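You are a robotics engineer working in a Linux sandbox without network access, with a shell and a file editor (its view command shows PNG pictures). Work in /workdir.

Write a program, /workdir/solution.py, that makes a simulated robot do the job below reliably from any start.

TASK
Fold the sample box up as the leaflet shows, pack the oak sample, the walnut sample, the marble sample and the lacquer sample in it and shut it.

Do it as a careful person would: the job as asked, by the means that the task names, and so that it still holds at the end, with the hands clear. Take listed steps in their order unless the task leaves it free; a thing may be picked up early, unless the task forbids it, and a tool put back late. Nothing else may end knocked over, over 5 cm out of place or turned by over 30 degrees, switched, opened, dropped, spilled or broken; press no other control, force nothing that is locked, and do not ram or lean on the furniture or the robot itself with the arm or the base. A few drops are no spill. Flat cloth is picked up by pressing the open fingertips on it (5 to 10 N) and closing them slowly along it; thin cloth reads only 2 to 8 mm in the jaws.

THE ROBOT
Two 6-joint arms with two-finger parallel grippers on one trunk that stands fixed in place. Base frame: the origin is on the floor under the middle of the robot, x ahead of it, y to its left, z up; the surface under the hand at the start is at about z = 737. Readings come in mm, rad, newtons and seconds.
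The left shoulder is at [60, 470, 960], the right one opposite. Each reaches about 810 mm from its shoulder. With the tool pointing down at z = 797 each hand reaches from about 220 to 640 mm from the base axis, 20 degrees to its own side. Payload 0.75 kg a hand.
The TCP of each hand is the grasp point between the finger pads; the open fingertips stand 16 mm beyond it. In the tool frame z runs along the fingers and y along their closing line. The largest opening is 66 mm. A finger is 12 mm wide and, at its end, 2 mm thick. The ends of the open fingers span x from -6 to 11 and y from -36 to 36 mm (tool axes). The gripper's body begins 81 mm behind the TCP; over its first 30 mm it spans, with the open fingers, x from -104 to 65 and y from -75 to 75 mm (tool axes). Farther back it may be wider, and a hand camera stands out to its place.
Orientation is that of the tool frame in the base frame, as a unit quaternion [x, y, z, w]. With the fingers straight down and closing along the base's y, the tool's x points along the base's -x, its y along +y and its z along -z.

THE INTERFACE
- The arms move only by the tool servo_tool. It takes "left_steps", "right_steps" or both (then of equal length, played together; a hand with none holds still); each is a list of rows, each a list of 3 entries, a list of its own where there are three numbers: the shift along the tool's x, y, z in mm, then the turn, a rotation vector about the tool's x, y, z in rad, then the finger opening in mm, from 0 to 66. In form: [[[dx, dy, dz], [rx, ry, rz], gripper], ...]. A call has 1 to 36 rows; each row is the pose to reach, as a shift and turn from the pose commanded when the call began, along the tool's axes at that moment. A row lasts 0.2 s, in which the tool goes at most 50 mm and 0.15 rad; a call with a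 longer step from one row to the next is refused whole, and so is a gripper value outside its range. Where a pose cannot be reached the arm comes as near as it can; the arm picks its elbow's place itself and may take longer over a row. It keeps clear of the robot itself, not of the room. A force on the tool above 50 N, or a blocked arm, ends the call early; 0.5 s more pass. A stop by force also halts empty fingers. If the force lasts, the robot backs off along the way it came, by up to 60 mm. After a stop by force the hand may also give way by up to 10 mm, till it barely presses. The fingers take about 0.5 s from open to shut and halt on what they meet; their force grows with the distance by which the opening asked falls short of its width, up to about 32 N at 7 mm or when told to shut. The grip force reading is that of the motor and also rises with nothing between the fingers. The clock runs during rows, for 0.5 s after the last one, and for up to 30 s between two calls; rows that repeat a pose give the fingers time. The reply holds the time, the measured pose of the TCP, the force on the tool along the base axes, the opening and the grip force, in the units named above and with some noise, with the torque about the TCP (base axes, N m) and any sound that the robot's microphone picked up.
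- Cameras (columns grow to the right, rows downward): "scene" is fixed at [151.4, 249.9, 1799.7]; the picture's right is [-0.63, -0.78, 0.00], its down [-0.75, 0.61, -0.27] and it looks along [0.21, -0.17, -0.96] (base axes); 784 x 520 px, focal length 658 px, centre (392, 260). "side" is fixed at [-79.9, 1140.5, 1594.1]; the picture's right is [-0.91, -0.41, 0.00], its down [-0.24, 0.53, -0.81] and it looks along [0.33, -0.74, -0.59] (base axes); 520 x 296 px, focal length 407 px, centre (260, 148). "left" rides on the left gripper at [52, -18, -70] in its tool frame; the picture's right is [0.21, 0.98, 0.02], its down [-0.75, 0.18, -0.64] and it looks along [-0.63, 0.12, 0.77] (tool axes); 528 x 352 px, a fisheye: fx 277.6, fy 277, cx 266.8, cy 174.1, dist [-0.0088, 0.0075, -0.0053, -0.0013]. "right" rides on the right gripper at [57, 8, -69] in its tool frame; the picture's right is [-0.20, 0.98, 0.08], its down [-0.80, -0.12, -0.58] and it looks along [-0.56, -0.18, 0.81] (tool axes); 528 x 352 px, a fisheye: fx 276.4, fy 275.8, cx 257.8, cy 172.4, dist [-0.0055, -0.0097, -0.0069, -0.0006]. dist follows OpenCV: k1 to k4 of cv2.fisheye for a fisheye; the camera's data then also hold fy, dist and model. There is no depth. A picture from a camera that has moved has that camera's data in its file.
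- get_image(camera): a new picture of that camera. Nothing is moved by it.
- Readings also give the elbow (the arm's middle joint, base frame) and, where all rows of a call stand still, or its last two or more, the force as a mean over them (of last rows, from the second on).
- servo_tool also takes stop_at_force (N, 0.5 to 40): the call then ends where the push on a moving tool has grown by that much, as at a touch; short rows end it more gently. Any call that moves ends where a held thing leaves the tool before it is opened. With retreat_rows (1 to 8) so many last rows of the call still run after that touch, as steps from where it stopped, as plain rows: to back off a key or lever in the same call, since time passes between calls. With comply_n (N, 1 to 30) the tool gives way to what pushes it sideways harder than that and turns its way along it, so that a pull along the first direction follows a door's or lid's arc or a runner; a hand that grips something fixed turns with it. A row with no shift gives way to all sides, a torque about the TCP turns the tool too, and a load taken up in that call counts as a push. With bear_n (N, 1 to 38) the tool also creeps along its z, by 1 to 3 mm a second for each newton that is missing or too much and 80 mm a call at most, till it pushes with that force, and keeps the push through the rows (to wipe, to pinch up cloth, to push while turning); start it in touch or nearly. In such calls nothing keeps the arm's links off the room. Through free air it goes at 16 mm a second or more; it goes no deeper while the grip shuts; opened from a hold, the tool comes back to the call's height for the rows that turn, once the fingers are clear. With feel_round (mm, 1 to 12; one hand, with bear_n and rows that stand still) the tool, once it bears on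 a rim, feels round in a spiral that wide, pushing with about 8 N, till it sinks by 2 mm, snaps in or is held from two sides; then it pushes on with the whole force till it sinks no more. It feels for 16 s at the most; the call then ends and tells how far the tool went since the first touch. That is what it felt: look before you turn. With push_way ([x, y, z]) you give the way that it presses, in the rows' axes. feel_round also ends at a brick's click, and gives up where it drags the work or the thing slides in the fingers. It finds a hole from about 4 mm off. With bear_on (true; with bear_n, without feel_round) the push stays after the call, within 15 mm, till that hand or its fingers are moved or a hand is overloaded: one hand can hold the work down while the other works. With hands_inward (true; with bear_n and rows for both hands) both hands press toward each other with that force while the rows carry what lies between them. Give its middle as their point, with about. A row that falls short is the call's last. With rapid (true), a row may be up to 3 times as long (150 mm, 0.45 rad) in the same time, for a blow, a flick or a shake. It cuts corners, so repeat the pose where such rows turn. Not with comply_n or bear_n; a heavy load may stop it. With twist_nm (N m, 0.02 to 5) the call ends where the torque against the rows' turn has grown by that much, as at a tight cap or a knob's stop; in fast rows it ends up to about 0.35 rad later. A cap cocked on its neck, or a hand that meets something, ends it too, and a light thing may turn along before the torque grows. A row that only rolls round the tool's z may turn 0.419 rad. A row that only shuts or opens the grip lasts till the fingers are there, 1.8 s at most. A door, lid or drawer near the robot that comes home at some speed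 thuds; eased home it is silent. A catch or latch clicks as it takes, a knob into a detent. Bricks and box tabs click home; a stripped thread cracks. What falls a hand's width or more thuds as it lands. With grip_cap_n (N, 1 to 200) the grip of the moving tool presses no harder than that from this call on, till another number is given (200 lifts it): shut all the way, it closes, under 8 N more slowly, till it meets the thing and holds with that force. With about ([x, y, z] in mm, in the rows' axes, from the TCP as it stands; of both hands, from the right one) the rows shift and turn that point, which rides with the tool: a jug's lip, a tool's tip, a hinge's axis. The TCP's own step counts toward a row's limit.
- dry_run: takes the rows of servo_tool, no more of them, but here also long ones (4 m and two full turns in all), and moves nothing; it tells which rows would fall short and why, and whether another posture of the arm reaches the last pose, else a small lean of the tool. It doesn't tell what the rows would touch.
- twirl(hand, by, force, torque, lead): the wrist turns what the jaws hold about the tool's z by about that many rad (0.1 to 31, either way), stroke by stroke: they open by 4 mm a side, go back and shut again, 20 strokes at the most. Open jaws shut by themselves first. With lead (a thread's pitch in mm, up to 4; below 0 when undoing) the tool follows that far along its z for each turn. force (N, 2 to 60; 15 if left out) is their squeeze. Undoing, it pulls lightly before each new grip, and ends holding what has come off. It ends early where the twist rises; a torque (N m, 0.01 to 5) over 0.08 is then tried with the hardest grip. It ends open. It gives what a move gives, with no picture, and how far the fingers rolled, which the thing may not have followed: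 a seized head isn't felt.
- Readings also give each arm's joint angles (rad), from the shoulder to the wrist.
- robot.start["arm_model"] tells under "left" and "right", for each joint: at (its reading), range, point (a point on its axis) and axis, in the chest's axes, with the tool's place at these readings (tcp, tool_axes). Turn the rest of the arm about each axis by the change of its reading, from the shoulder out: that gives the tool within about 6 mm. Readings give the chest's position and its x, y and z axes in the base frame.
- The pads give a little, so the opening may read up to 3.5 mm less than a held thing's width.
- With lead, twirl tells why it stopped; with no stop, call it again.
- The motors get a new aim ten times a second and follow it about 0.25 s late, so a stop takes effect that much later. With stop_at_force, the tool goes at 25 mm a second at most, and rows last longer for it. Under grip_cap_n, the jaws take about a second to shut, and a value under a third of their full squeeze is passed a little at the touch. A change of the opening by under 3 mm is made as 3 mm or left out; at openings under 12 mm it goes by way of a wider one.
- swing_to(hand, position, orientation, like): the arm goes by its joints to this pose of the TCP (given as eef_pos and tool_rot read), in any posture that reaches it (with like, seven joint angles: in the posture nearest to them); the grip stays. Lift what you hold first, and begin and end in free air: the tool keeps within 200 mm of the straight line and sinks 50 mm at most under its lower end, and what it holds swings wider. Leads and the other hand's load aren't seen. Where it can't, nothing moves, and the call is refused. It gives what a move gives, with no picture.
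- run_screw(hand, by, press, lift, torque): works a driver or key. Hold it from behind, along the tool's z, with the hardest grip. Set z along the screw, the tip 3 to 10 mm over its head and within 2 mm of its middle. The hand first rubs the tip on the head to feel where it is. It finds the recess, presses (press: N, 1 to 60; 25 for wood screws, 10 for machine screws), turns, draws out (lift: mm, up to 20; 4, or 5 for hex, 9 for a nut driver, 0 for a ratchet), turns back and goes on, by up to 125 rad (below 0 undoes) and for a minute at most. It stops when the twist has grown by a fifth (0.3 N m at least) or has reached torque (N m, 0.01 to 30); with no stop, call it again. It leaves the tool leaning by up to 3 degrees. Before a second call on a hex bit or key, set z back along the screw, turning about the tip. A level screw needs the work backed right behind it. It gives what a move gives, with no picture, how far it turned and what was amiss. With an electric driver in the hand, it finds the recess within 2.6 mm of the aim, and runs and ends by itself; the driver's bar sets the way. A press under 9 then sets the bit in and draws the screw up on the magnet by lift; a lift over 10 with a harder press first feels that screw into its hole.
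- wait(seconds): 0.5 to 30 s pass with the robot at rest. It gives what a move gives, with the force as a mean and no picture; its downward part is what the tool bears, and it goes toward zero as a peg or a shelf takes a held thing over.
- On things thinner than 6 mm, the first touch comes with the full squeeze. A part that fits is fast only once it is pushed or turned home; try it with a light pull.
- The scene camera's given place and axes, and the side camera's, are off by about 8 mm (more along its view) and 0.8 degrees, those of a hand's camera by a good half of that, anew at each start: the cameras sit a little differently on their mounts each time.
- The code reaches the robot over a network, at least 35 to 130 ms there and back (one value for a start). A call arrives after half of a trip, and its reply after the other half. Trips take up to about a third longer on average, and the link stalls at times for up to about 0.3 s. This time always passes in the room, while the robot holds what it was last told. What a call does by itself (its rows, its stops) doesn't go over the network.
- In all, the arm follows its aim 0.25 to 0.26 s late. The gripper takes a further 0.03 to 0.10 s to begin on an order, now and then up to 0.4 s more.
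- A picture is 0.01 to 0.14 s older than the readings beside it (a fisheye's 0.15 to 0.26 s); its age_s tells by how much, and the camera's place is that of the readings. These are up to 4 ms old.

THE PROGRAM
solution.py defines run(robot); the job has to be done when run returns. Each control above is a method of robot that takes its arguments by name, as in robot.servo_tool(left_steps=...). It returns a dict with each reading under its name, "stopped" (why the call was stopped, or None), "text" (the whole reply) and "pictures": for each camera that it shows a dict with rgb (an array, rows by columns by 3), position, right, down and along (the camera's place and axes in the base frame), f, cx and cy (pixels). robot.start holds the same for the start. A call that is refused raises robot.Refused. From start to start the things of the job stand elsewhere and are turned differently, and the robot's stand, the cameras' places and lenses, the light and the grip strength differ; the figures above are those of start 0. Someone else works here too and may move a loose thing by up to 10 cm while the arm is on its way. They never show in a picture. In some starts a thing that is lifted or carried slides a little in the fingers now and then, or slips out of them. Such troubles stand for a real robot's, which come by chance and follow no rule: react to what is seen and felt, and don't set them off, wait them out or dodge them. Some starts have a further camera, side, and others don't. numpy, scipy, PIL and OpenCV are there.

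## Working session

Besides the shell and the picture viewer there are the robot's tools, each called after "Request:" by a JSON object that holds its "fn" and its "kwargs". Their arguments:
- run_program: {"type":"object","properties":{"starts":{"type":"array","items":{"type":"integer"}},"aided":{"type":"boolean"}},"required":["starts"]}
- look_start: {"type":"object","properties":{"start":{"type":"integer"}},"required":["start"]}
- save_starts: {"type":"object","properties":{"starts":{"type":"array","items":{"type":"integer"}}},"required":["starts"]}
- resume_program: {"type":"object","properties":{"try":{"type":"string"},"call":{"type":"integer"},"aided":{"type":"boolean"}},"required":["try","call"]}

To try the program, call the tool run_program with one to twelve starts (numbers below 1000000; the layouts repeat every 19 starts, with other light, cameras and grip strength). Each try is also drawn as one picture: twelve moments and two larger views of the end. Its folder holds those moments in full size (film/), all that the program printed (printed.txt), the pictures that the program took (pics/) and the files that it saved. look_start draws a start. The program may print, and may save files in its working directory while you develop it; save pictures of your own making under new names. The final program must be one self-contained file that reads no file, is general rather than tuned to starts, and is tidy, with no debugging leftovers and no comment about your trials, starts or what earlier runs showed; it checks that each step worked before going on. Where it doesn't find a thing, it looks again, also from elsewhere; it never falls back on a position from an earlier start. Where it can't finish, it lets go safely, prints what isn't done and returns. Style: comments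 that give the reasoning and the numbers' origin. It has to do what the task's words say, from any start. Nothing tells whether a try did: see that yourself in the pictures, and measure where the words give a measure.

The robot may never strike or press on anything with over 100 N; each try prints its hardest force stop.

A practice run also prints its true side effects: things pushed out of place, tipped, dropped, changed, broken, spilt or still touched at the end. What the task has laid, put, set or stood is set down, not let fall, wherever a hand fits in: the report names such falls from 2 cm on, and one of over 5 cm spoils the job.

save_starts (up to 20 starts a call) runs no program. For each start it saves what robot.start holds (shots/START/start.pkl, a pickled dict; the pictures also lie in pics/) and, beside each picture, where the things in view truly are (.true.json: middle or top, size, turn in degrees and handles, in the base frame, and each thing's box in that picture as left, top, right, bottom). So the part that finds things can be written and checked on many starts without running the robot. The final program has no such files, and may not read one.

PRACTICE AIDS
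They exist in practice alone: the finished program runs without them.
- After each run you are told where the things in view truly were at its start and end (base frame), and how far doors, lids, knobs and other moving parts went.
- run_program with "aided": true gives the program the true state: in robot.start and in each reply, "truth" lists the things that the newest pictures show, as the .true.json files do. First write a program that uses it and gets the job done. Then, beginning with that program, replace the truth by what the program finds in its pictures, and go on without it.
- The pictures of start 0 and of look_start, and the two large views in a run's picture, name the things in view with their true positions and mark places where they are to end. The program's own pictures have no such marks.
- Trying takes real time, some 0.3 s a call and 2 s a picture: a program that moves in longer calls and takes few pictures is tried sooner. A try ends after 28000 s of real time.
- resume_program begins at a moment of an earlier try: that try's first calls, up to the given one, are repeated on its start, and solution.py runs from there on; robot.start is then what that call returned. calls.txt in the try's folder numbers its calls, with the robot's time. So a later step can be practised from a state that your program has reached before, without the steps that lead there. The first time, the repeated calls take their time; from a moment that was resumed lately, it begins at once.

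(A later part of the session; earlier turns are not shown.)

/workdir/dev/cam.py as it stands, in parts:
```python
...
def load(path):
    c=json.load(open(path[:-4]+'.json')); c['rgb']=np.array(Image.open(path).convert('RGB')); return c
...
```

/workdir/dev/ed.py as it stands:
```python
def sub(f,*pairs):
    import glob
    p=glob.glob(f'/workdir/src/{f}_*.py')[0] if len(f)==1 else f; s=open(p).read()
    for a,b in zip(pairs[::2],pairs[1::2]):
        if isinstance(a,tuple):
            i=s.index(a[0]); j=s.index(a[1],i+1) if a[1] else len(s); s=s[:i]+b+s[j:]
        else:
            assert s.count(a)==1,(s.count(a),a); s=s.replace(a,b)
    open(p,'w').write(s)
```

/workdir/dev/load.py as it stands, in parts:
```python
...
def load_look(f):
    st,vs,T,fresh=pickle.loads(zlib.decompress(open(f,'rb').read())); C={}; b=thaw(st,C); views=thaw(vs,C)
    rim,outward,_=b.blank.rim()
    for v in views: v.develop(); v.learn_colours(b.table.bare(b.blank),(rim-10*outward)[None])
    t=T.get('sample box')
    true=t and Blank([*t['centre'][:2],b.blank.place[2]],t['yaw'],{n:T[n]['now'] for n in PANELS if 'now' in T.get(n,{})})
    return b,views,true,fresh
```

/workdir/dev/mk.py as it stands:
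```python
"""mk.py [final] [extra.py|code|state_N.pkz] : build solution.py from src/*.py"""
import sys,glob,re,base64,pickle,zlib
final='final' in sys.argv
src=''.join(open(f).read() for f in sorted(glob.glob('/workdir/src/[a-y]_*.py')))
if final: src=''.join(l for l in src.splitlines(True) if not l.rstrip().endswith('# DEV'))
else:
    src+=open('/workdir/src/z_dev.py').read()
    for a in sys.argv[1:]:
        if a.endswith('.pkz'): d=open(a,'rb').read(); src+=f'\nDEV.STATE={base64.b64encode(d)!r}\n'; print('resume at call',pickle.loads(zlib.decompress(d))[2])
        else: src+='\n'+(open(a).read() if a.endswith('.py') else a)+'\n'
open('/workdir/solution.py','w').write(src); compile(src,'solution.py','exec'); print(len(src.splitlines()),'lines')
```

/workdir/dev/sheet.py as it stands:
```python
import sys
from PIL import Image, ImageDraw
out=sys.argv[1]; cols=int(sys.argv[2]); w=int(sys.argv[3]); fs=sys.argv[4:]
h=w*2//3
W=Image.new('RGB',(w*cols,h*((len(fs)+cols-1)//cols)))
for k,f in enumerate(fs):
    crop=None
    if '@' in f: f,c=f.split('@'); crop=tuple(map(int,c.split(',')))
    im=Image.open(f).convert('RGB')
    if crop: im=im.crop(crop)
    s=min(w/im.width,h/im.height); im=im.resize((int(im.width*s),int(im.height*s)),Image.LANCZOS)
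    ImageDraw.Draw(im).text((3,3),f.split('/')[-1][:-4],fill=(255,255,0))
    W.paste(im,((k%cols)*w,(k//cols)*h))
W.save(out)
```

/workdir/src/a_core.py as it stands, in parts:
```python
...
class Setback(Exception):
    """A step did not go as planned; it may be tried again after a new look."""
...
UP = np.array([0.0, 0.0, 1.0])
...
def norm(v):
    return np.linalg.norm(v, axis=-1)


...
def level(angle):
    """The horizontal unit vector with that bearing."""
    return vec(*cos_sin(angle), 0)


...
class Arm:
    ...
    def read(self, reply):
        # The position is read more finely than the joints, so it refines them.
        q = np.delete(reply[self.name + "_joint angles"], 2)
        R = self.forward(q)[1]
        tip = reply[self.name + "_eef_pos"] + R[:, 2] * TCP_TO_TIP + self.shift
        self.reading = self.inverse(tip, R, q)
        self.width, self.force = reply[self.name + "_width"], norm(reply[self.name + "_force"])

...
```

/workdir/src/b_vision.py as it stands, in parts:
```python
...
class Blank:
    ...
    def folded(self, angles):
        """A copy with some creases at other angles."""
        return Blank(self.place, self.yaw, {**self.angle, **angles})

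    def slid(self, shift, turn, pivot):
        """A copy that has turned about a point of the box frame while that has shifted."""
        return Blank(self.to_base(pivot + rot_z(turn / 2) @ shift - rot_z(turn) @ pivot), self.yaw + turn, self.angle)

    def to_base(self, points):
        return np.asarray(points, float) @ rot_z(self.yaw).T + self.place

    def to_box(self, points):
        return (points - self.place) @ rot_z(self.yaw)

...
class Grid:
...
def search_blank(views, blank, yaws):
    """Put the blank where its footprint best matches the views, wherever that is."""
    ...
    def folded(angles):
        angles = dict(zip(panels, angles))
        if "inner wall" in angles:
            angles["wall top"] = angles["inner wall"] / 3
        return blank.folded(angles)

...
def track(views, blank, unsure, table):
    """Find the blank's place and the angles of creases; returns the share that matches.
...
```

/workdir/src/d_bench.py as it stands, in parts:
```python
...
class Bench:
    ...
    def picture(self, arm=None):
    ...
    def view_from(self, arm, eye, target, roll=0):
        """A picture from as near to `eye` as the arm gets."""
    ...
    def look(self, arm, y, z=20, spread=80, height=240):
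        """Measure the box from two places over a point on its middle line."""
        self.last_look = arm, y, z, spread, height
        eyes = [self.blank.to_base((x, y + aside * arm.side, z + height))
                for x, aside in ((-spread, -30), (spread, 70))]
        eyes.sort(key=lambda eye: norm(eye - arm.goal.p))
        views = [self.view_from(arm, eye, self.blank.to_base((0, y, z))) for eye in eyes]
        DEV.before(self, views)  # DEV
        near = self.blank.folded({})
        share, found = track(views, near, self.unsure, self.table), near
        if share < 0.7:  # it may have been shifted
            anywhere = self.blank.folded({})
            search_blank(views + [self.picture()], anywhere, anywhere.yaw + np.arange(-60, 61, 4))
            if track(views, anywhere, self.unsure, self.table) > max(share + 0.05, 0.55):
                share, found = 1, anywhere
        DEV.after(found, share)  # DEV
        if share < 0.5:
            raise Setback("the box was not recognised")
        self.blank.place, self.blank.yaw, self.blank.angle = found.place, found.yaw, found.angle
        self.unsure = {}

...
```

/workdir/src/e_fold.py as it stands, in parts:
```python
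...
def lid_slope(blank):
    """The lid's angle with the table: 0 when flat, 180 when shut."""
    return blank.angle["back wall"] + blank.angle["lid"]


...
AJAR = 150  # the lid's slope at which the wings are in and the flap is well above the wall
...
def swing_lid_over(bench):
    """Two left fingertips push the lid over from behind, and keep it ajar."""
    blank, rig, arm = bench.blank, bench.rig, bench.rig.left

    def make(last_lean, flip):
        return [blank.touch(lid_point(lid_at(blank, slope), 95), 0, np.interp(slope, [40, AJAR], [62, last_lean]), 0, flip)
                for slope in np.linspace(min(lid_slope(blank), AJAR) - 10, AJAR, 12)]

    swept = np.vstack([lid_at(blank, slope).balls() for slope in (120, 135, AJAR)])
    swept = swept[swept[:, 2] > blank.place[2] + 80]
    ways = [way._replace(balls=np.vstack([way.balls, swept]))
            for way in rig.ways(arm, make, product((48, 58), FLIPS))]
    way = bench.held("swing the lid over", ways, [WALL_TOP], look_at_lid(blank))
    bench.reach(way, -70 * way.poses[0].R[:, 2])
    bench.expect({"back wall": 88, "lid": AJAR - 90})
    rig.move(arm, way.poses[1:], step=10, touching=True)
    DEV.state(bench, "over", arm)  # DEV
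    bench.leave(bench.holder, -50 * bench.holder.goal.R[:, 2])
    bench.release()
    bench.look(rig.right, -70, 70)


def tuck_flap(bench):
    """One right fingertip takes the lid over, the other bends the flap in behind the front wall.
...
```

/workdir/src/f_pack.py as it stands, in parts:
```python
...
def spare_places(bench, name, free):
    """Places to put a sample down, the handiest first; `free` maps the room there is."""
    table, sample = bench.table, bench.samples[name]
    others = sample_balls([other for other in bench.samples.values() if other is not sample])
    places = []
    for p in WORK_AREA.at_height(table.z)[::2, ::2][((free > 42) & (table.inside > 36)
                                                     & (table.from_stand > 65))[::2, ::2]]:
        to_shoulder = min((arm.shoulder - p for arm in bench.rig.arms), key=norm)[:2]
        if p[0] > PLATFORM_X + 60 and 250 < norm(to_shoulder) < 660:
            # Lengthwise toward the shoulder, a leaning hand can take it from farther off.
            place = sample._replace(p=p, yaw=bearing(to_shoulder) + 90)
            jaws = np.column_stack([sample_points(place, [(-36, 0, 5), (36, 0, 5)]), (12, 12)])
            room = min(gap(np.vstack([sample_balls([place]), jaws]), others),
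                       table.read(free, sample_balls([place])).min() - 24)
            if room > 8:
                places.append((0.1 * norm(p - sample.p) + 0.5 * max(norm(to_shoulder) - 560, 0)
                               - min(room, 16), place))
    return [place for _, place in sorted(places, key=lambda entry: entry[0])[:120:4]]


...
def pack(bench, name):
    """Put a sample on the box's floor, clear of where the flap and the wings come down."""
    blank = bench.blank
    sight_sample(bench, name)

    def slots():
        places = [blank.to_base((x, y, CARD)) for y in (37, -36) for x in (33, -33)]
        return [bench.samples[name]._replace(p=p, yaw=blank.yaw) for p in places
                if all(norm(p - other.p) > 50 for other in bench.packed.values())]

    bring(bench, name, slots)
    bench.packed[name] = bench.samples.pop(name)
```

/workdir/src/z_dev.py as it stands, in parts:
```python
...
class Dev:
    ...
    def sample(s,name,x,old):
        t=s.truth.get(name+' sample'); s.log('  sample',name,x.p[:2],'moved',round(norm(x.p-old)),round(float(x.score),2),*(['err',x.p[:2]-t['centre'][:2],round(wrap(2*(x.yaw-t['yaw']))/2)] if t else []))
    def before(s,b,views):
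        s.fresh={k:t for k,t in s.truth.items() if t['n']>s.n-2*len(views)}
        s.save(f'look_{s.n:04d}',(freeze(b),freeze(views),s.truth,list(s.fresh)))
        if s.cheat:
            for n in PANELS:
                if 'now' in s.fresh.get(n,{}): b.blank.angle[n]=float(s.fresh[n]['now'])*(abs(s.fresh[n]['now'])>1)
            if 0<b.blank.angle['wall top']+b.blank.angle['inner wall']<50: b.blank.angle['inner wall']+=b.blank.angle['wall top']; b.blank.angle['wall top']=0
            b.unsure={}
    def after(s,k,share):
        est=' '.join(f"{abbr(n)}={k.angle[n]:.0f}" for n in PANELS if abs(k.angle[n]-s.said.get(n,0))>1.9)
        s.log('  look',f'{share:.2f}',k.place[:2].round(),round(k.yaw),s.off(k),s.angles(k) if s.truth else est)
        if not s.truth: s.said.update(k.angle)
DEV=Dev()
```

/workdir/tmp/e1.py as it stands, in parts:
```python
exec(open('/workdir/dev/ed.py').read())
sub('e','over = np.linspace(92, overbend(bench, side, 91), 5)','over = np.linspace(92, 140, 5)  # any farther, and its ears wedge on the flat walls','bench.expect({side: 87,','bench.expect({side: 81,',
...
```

View /workdir/start0/pics/000_scene.png

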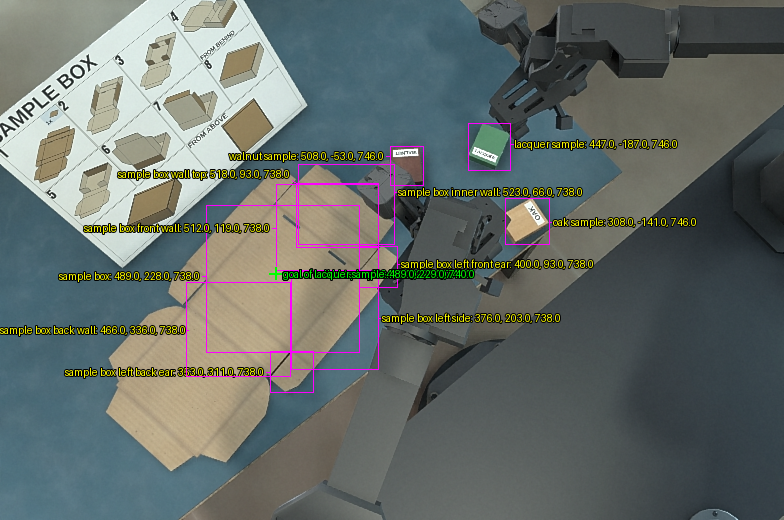

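```bash
cd /workdir && cat dev/kin2.sh; ls dev/*.py | tr '\n' ' '; sed -n 1,80p dev/kin.py 2>/dev/null | cut -c1-220; python3 - <<'E'
import json,glob
for n in range(19):
    T={}
    for f in glob.glob(f'/workdir/shots/{n}/pics/*.true.json'):
        for t in json.load(open(f))['things']: T[t['name']]=t
    print(n,' '.join(f"{k[:3]}({t['centre'][0]:.0f},{t['centre'][1]:.0f})" for k,t in T.items() if k.endswith(' sample') and 'goal' not in k))
E
```

```text
#!/bin/bash
# kin2.sh pattern items... (two processes)
p=$1; shift; a=("$@"); h=$(( (${#a[@]}+1)/2 ))
python3 /workdir/dev/kin.py "-g$p" "${a[@]:0:$h}" > /workdir/tmp/k1.txt 2>&1 &
python3 /workdir/dev/kin.py "-g$p" "${a[@]:$h}" > /workdir/tmp/k2.txt 2>&1; wait
cat /workdir/tmp/k1.txt /workdir/tmp/k2.txt | sed -E 's/([0-9]+)\.[0-9]*/\1/g; s/ +/ /g; s/ 7[0-9][0-9] ?\]/]/g; s/ 1 ?\] to/]>/g; s/^ #[0-9]+ //; s/pushed //' | cut -c1-150 | awk '/^##/{print ""; printf "%s\n", $0; next} {printf "%s | ", $0}'; echo
dev/build.py dev/cam.py dev/e1.py dev/e10.py dev/e11.py dev/e12.py dev/e13.py dev/e14.py dev/e15.py dev/e16.py dev/e17.py dev/e18.py dev/e19.py dev/e2.py dev/e20.py dev/e21.py dev/e22.py dev/e23.py dev/e24.py dev/e3.py dev/e4.py dev/e5.py dev/e6.py dev/e7.py dev/e8.py dev/e9.py dev/ed.py dev/f1.py dev/jfit.py dev/jl.py dev/kin.py dev/kin0.py dev/lib0.py dev/lib1.py dev/lib2.py dev/load.py dev/maps.py dev/mk.py dev/off.py dev/ov.py dev/ov_fn.py dev/plan.py dev/plot.py dev/prim.py dev/sheet.py dev/sum.py dev/tip.py dev/trk.py dev/vis0.py """kinematic dry run: kin.py [-v] state files or layouts"""
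exec(open('/workdir/dev/load.py').read())
import io
def send(s,arm,rows,longest,options):
    arm.command=rows[-1][0]; arm.reading=arm.goal_q-arm.offset; arm.width=rows[-1][1] or 50; DEV.t+=.2*len(rows)+.7; DEV.n+=1; s.clicks=2
Rig.send=send; Rig.pin_command=lambda s,a:None; Rig.wait=lambda s,t:setattr(DEV,'t',DEV.t+t)
Bench.picture=lambda s,a=None:None; Dev.state0=Dev.state; Bench.measure=lambda s,v:None; Bench.survey=lambda s,x:None; Dev.state=Dev.sample=Dev.save=lambda *a:None
Dev.state=lambda s,b,tag,a: s.log(tag) if tag.startswith("pushed") else None
def respot(*a): return 0
def track(*a): return 1
Dev.before=Dev.after=Dev.moved=lambda *a:None
def check_packed(*a): pass
def go(b,tag):
    DEV.f=io.StringIO(); DEV.n=DEV.t=0; t0=time.time(); res='ok'
    for i,(what,place,step,*args) in list(enumerate(STEPS))[1:]:
        DEV.step(b,i,what)
        try: place and slide_box(b,place,25); step(b,*args)
        except (Setback,GiveUp) as e: res=f'FAIL {i} {what}: {e}'; open(f'/workdir/tmp/fail_{tag[-2:]}.pkz','wb').write(zlib.compress(pickle.dumps([freeze(b)]))); break
        if what=='fold the flap': b.blank.angle['back wall']=38
    L=DEV.f.getvalue().splitlines(); print('##',tag,res,f't={DEV.t:.0f} n={DEV.n} cpu={time.time()-t0:.0f}')
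    for l in L:
        if '-v' in sys.argv or re.search(PAT,l): print('  ',l)
PAT=([a[2:] for a in sys.argv if a[:2]=='-g']+['goal|tight|draw'])[0]
for a in sys.argv[1:]:
    if a[0]=='-': continue
    if a.isdigit():
        b=Bench(Fake(int(a))); b.table,b.blank,F=pickle.load(open('/workdir/tmp/tables.pkl','rb'))[int(a)]; b.samples=name_samples(F,list(SAMPLE_COLOURS)); b.rig.obstacles=b.table.obstacles; b.rig.table_z=b.table.z
        for arm in b.rig.arms: b.rest(arm)
    else: b=thaw(pickle.loads(zlib.decompress(open(a,'rb').read()))[0],{})
    go(b,a)
0 oak(308,-141) wal(508,-53) mar(348,-17) lac(447,-187)
1 oak(449,-283) wal(561,-149) mar(254,-151) lac(224,-258)
2 oak(457,-168) wal(305,-159) mar(531,-239) lac(364,-62)
3 oak(276,-15) wal(410,-159) mar(541,-130) lac(433,-62)
4 oak(558,-128) wal(422,-217) mar(517,-280) lac(331,-157)
5 oak(579,3) wal(547,-100) mar(604,117) lac(442,-23)
6 oak(500,26) wal(383,-49) mar(270,-27) lac(477,-122)
7 oak(431,-102) wal(492,-225) mar(391,-264) lac(316,-112)
8 oak(386,-147) wal(297,-45) mar(510,-135) lac(313,-211)
9 oak(319,-197) wal(614,-166) mar(310,-34) lac(447,-78)
10 oak(631,-154) wal(515,144) mar(453,-104) lac(536,-8)
11 oak(577,-249) wal(507,-172) mar(467,-295) lac(331,-172)
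12 oak(517,18) wal(426,23) mar(566,128) lac(546,226)
13 oak(460,-227) wal(374,-199) mar(605,-163) lac(304,-123)
14 oak(419,-22) wal(294,-173) mar(284,-68) lac(429,-147)
15 oak(567,-73) wal(350,-78) mar(543,-199) lac(465,-111)
16 oak(411,-27) wal(282,-92) mar(298,6) lac(535,-5)
17 oak(571,-119) wal(369,-152) mar(468,-107) lac(302,-263)
18 oak(384,-182) wal(507,-234) mar(267,-312) lac(491,-394)
```

```bash
cd /workdir && grep -h -B3 -A6 "slipped" runs/08*/log.txt | cut -c1-150 | head -50; cat dev/sum.py
```

```text
"""sum.py first_run_number [last] : compact summaries"""
import sys,glob,re
a=int(sys.argv[1]); z=int(sys.argv[2]) if sys.argv[2:] else 9999
for d in sorted(glob.glob('/workdir/runs/*')):
    if not a<=int(d.split('/')[-1][:3])<=z: continue
    try: L=open(d+'/log.txt').read().splitlines()
    except OSError: print(d,'no log'); continue
    out=[]; step=0; low=1; pushes=0; e=0
    for l in L:
        w=l.split()
        if '=====' in l: step=w[2]
        elif 'SETBACK' in l: out.append(f"\n  [{step}]{w[0]} "+re.sub(r'stopped in row.*limit|\(the read.*','',l.split('SETBACK ')[1])[:70])
        elif w[1]=='look':
            if float(w[2])<0.65: out.append(f'[{step}]{w[0]} share {w[2]}')
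            m=re.search(r'err (-?\d+),(-?\d+)',l)
            if m and int(step)>1: e=max(e,abs(int(m[1])),abs(int(m[2])))
        elif w[1]=='pushed': pushes+=1
        elif w[1]=='tight': out.append(f'[{step}]tight{max(map(int,re.findall(r"-?[0-9]+",l.split("[")[1])))}')
        elif w[1] in('over','pinch','rock','bent','flush'): out+= [(w[1][0] if w[1]!='over' else '')+x.replace('=','') for x in re.findall(r'\b(?:[LR][SW]|[LR][BF]E|FL)=1\d\d' if w[1] in('over','bent') else r'\bL=\d+' if w[1]=='flush' else r'WT=\d+',l)]
    print('##',d.split('/')[-1],'last step',step,'pushes',pushes,'maxerr',e,' '.join(out))
```

```bash
cd /workdir && ls runs/088_start3/pics/*.png | tail -14 | xargs -n1 basename | tr '\n' ' '; sed -n '/^class View/,/^Panel = /p' src/b_vision.py; python3 dev/sheet.py tmp/s.png 2 528 $(ls runs/088_start3/pics/*.png | tail -6 | head -2) $(ls runs/088_start3/film/* | sed -n '11p')
```

```text
658_right.png 664_right.png 678_right.png 682_right.png 696_right.png 701_right.png 716_right.png 720_right.png 735_left.png 737_left.png 746_right.png 748_right.png 774_right.png 776_right.png class View:
    """A picture, the place of its camera, and which pixels the robot itself hides."""

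    def __init__(self, picture, rig, arm=None):
        self.arm = arm
        self.rgb = np.asarray(picture["rgb"])
        self.focal = vec(picture["f"], picture.get("fy", picture["f"]))
        self.centre = vec(picture["cx"], picture["cy"]) - 0.5  # to pixel middles
        self.fisheye = list(picture["dist"]) if picture.get("model") == "fisheye" else None
        self.p = vec(*picture["position"])
        self.R = from_rotvec(to_rotvec(vec(picture["right"], picture["down"], picture["along"]).T))
        self.robot_balls = np.vstack([other.balls(other.q, other.width)
                                      for other in rig.arms if other is not arm])
        if arm:
            self.reading, self.width = arm.reading, arm.width
            tip, R = arm.forward(arm.reading)
            self.on_tool = R.T @ (self.p - tip + arm.shift), R.T @ self.R
        self.locate()
        self.develop()

    def locate(self):
        """Place a hand's camera by the arm's calibration."""
        if self.arm:
            tip, R = self.arm.forward(self.reading + self.arm.offset)
            self.p = tip + R @ (self.on_tool[0] + self.arm.mount[:3])
            self.R = R @ from_rotvec(self.arm.mount[3:]) @ self.on_tool[1]

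    def develop(self):
        """Colour ratios, which shadows hardly change, and the mask of hidden pixels."""
        smooth = cv2.GaussianBlur(self.rgb.astype(np.float32), (0, 0), 0.7)
        logs = np.log(smooth + 6)
        self.light = logs.mean(axis=2)
        self.tint = logs[..., ::2] - logs[..., 1:2]  # red and blue against green
        self.red_less_blue = smooth[..., 0] - smooth[..., 2]
        rows, columns = self.light.shape
        pixels = np.dstack(np.meshgrid(np.arange(0.5, columns, 2), np.arange(0.5, rows, 2)))
        rays = self.rays(pixels)
        to_balls = self.robot_balls[:, :3] - self.p
        tangent = np.sqrt(np.maximum(norm(to_balls) ** 2 - (self.robot_balls[:, 3] + 6) ** 2, 0))
        hidden = (rays @ to_balls.T > tangent).any(axis=2)
        for z in (PLATFORM_LOW, PLATFORM_HIGH):
            x = self.p[0] + rays[..., 0] * (z - self.p[2]) / np.minimum(rays[..., 2], -1e-3)
            hidden |= (x < PLATFORM_X + 6) & (self.p[2] > z)
        if self.fisheye:
            hidden |= norm((pixels - self.centre) / self.focal) > 1.05  # the lens's dark rim
        self.hidden = cv2.resize(hidden.astype(np.float32), (columns, rows))
        self.over_table = np.ones_like(self.hidden)  # till the table has been found
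        if self.arm:
            self.hide_fingers()

    def hide_fingers(self):
        tip, R = self.arm.forward(self.reading + self.arm.offset)
        for k in (1, -1):
            rings = []
            for height in np.r_[-4, 0:100:6]:
                across = np.interp(height, [0, 55, 70, 95], [6, 22, 31, 25]) + 4
                thick = np.interp(height, [0, 45, 70], [2, 20, 25]) + 4
                ring = vec(*[(x, k * (self.width / 2 + y), -height)
                             for x in (-across, 0, across) for y in (-3, thick / 2, thick)])
                rings.append(self.project(tip + ring @ R.T))
            for pair in zip(rings, rings[1:]):
                cv2.fillConvexPoly(self.hidden, cv2.convexHull(np.vstack(pair).astype(np.int32)), 1)

    def stretch(self, angle):
        """The fisheye's distortion factor at an angle off its axis."""
        return np.polyval([*self.fisheye[::-1], 1], np.minimum(angle, 1.3) ** 2)

    def lens(self, points):
        if self.fisheye:
            off_axis = np.hypot(points[..., 0], points[..., 1]) + 1e-9
            angle = np.arctan2(off_axis, points[..., 2])
            scale = angle * self.stretch(angle) / off_axis
        else:
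            scale = 1 / np.maximum(points[..., 2], 1)
        return self.centre + self.focal * points[..., :2] * scale[..., None]

    def project(self, points):
        return self.lens((points - self.p) @ self.R)

    def rays(self, uv):
        flat = (uv - self.centre) / self.focal
        size = norm(flat)[..., None] + 1e-9
        angle = size / self.stretch(size / self.stretch(size)) if self.fisheye else np.arctan(size)
        return np.concatenate([flat / size * np.sin(angle), np.cos(angle)], -1) @ self.R.T

    def seen_at(self, image, points):
        uv = self.project(points)
        return sample_at(image, uv)[sample_at(self.hidden, uv, 1) == 0]

    def learn_colours(self, on_table, on_card=None):
        """Take the table's tint from the bluest of some places, the card's from others.

        `warmth` is then 0 on the table, 1 on card and about 0.4 on grey things.
        """
        red_less_blue = np.float32([1, -1])
        tints, lights = (self.seen_at(image, on_table) for image in (self.tint, self.light))
        if len(tints) < 100:
            self.hidden[:], tints, lights = 1, self.tint[0], self.light[0]
        blue = tints @ red_less_blue < np.percentile(tints @ red_less_blue, 6) + 0.15
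        tint = np.median(tints[blue], axis=0)
        self.colour = np.dstack([self.tint, self.light - np.percentile(lights[blue], 85)])
        # Things differ from the table in tint or, like white marble, are far lighter.
        unlike = np.maximum(norm(self.tint - tint) / max(0.55 * norm(tint), 0.09),
                            self.colour[..., 2] / 0.25)
        self.thing = np.float32(np.interp(unlike, [0.75, 1.25], [-1, 1]))
        warmth = (self.tint - tint) @ red_less_blue
        card = [] if on_card is None else self.seen_at(warmth, on_card)
        self.warmth = warmth / (max(float(np.percentile(card, 60)), 0.4) if len(card) > 20 else 0.65)
        self.card = np.float32(np.interp(self.warmth, [0.15, 0.35, 0.55, 0.8], [-1, 0, 0, 1])
                               * (self.hidden == 0))


# ---------------------------------------------------------------- the blank

# The blank as measured in calibrated pictures of it. Each panel has the panel it
# hangs on, the bearing in which it leaves its crease, the crease's distance from the
# origin along that bearing, and its outline in the flat blank.
Panel = namedtuple("Panel", "parent outward crease outline")
```

View /workdir/tmp/s.png

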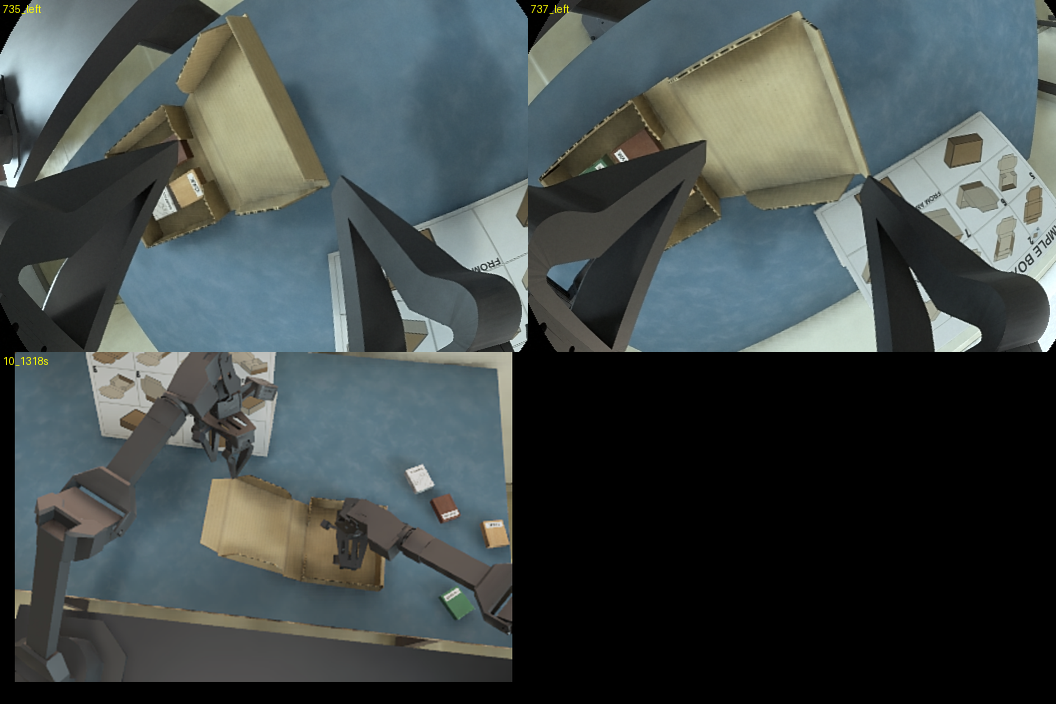

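```bash
cd /workdir && sed -n '/^def search_blank/,/^def calibrate/p; /^def search_folds/,$p' src/b_vision.py; cat dev/trk.py
```

```text
def search_blank(views, blank, yaws):
    """Put the blank where its footprint best matches the views, wherever that is."""
    grid, size = WORK_AREA, 70
    evidence = sum(sample_at(view.card, view.project(grid.at_height(blank.place[2] + CARD))) for view in views)
    evidence = np.pad(np.tanh(evidence), size)
    rim, best = blank.to_box(blank.rim()[0]), -np.inf
    for yaw in yaws:
        inside = filled((rim @ rot_z(yaw).T)[:, 1::-1] / grid.cell + size, (2 * size + 1,) * 2)
        ring = cv2.dilate(inside, np.ones((11, 11))) - inside
        # A tan floor looks like card as well, so the table round the blank counts more.
        score = cv2.matchTemplate(evidence, np.float32(inside - 2.5 * ring), cv2.TM_CCORR)
        if score.max() > best:
            best, blank.yaw = score.max(), yaw
            blank.place[:2] = grid.xy[np.unravel_index(score.argmax(), score.shape)]


def calibrate(rig, sightings, touches, searches):
def search_folds(views, maps, blank, panels, limits):
    """Set one or two creases to the angles that match the views best, from coarse to fine."""
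    def folded(angles):
        angles = dict(zip(panels, angles))
        if "inner wall" in angles:
            angles["wall top"] = angles["inner wall"] / 3
        return blank.folded(angles)

    @lru_cache(None)
    def likeness(angles):
        if np.greater(angles, limits).any():
            return -np.inf
        rim = folded(angles).rim()[0]
        # Card does not go under the table; what cannot be seen is left as expected.
        total = -100 * max(blank.place[2] - rim[:, 2].min(), 0) - 0.2 * norm(np.subtract(angles, expected))
        for view, (card, cut) in zip(views, maps):
            uv = view.project(rim)
            total += card[filled(uv, card.shape) > 0].sum() + 15 * sample_at(cut, uv[None, RIM_CUT]).sum()
        return total

    def climbed(angles):
        for step in np.repeat((6, 3, 1), 4):
            angles = max(product(*[(a, a - step, a + step) for a in angles]), key=likeness)
        return angles

    expected = tuple(map(blank.angle.get, panels))
    coarse = product(range(0, 97, 12), range(0, 133, 12)) if panels[1:] else zip(range(-15, 133, 3))
    starts = [expected, *sorted(coarse, key=likeness)[-4:]]
    blank.angle.update(folded(max(map(climbed, starts), key=likeness)).angle)


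def refine(views, blank, unsure, searches):
    """Fit place and folds to the silhouette; returns the share of it that matches."""
    place, yaw, angles = blank.place.copy(), blank.yaw, dict(blank.angle)
    bent = [name for name in PANELS if angles[name]]

    def apply(x):
        blank.place, blank.yaw = place + x[:3], yaw + x[3]
        blank.angle.update({name: angles[name] + change for name, change in zip(bent, x[4:])})

    matched, due = fit([(view, blank) for view in views], apply,
                       vec(10, 10, 0.1, 3, *[8 if name in unsure else 1 for name in bent]), searches)
    DEV.match = matched, due  # DEV
    return matched / max(due, 80)


def track(views, blank, unsure, table):
    """Find the blank's place and the angles of creases; returns the share that matches.

    `unsure` tells for the creases that may have changed how far they can be folded at most.
    """
    maps, expected = [cues(view, table) for view in views], dict(blank.angle)
    groups = [chain for chain in CHAINS if set(chain) & set(unsure)]
    groups += [(name,) for name in PANELS if name in unsure and name not in sum(CHAINS, ("wall top",))]
    for searches in ((24, 12, 6), (12, 6)):
        refine(views, blank, unsure, searches)
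        blank.angle.update(expected)
        for panels in groups:
            search_folds(views, maps, blank, panels, [unsure.get(name, expected[name] + 10) for name in panels])
        expected = dict(blank.angle)
    return refine(views, blank, unsure, (6, 3, 3))
exec(open('/workdir/dev/load.py').read())
import multiprocessing as mp
cv2.setNumThreads(1)
def one(a):
    f,mode=a
    b,views,true,fresh=load_look(f); k=b.blank; rng=np.random.default_rng(len(f)+int(f[-8:-4])); un=dict(b.unsure)
    if k.angle['back wall']>5: un.update({n:un.get(n,k.angle[n]+25) for n in('back wall','lid','flap')})
    if true.angle['wall top']>70: un={n:v for n,v in un.items() if n[:5] not in('front','wall ','inner')}; k.angle.update({'wall top':79,'inner wall':100})
    if k.angle['wall top']==0: k.angle['wall top']=k.angle['inner wall']/4; k.angle['inner wall']*=.75
    if mode:
        k.place[:2]+=rng.normal(0,6,2); k.yaw+=rng.normal(0,1.5)
        for n in un: k.angle[n]=rng.uniform(0,90) if n not in('lid','flap','wall top') else k.angle[n]+rng.normal(0,10)
    t=time.time(); share=track(views,k,un,b.table); t=time.time()-t
    d=k.to_box(true.place); bad={n:k.angle[n]-true.angle[n] for n in PANELS if n in fresh}
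    if 'wall top' in bad and 'inner wall' in bad: bad['inner wall']+=bad.pop('wall top')
    worst=max(map(abs,bad.values()),default=0)
    return (worst>4 or norm(d)>2.5 or share<0.7,f"{f[14:17]}.{f.split('start')[1].split('/')[0]}.{f[-8:-4]} m{mode} {share:.2f} {t:.0f}s err {d[0]:.0f},{d[1]:.0f},{k.yaw-true.yaw:.0f} un {','.join(map(abbr,dict.fromkeys(un)))} "+' '.join(f"{abbr(n)}={true.angle[n]:.0f}({k.angle[n]:.0f})" for n,e in bad.items() if abs(e)>3))
if __name__=='__main__':
    fs=[f for r in sys.argv[2:] for f in sorted(glob.glob(f'/workdir/runs/{r}*/look_*'))]
    with mp.Pool() as p: R=p.map(one,[(f,int(m)) for f in fs for m in sys.argv[1]],1)
    for bad,s in R:
        if bad: print(s)
    print(sum(b for b,_ in R),'bad of',len(R))
```

```bash
cd /workdir && cat > tmp/c2.py <<'E'
exec(open('/workdir/dev/load.py').read())
b,views,true,fresh=load_look('runs/088_start1/look_0483.pkz'); print(b.blank.place,true.place,b.unsure)
def tr(k,tag):
    t=time.time(); s=track(views,k,b.unsure,b.table); print(tag,f'{s:.2f}',DEV.match,k.to_box(true.place)[:2].round(),round(k.yaw-true.yaw),[round(k.angle[n]) for n in('front wall','wall top','inner wall')],f'{time.time()-t:.1f}s')
for d in ((0,0),(30,0),(-30,0),(0,30),(0,-30)):
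    k=b.blank.folded({}); k.place[:2]+=d; tr(k,d)
k=b.blank.folded({}); search_blank(views,k,k.yaw+np.arange(-60,61,4)); print(k.place,k.yaw); tr(k,'search')
E
python3 tmp/c2.py; cat runs/088_start[03]/log.txt | grep " look " | awk '{print $3}' | sort | uniq -c | tr '\n' ' ' | sed -E 's/ +/ /g'
```

```text
[397.44 -34.12 736.13] [382.    15.   736.13] {'front wall': 90, 'wall top': 50, 'inner wall': 105}
(0, 0) 0.80 (np.int64(331), np.int64(415)) [ 1. 18.] 0 [76, 26, 64] 0.5s
(30, 0) 0.37 (np.int64(161), np.int64(439)) [-45.  18.] 0 [76, 23, 106] 0.5s
(-30, 0) 0.83 (np.int64(335), np.int64(406)) [ 1. 18.] 0 [76, 26, 71] 0.5s
(0, 30) 0.95 (np.int64(352), np.int64(370)) [ 1. -3.] 0 [49, 21, 83] 0.4s
(0, -30) 0.22 (np.int64(85), np.int64(390)) [ 1. 73.] 0 [90, 29, 87] 0.4s
[720.   205.   736.13] 10.097719131740217
search 0.60 (np.int64(178), np.int64(299)) [-360. -117.] 13 [73, 0, 0] 0.5s
 1 0.81 1 0.82 1 0.84 2 0.87 1 0.89 1 0.90 1 0.91 3 0.92 3 0.93 3 0.94 2 0.95 12 0.96 6 0.97 8 0.98 5 0.99 3 1.00 
```

```bash
cd /workdir && cat > tmp/e.py <<'E'
exec(open('/workdir/dev/ed.py').read())
sub('d',
('''        near = self.blank.folded({})''','''        DEV.after(found, share)'''),
'''        found = self.blank.folded({})
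        share = track(views, found, self.unsure, self.table)
        guesses = []
        if share < 0.88:  # it may have been shifted
            guesses = [self.blank.slid(level(angle) * 28, 0, UP) for angle in range(0, 360, 60)]
        if share < 0.65:
            guesses.append(self.blank.folded({}))
            search_blank(views + [self.picture()], guesses[-1], self.blank.yaw + np.arange(-60, 61, 4))
        to_beat = max(share + 0.07, 0.68)
        for guess in guesses:
            matched = track(views, guess, self.unsure, self.table)
            if matched > to_beat:
                found, share, to_beat = guess, matched, matched
''')
sub('f',
'''                places.append((0.1 * norm(p - sample.p) + 0.5 * max(norm(to_shoulder) - 560, 0)
                               - min(room, 16), place))''',
'''                places.append((0.1 * norm(p - sample.p) + 0.5 * max(norm(to_shoulder) - 560, 0)
                               + 0.3 * max(p[1], 0) - min(room, 16), place))  # the lid will bar the left''',
'''    bench.packed[name] = bench.samples.pop(name)''',
'''    bench.packed[name] = bench.samples.pop(name)
    DEV.before(bench, [bench.view_from(bench.rig.right, blank.to_base((0, -20, 230)), blank.place)])  # DEV''')
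sub('e',
'''    bench.look(rig.right, -70, 70)
''','''    bench.look(rig.right, -70, 70)
    if lid_slope(blank) < AJAR - 9:
        raise Setback("a wing has caught on a side wall")
''')
E
python3 tmp/e.py; python3 dev/mk.py "DEV.patience=4"
```

```text
2410 lines
```

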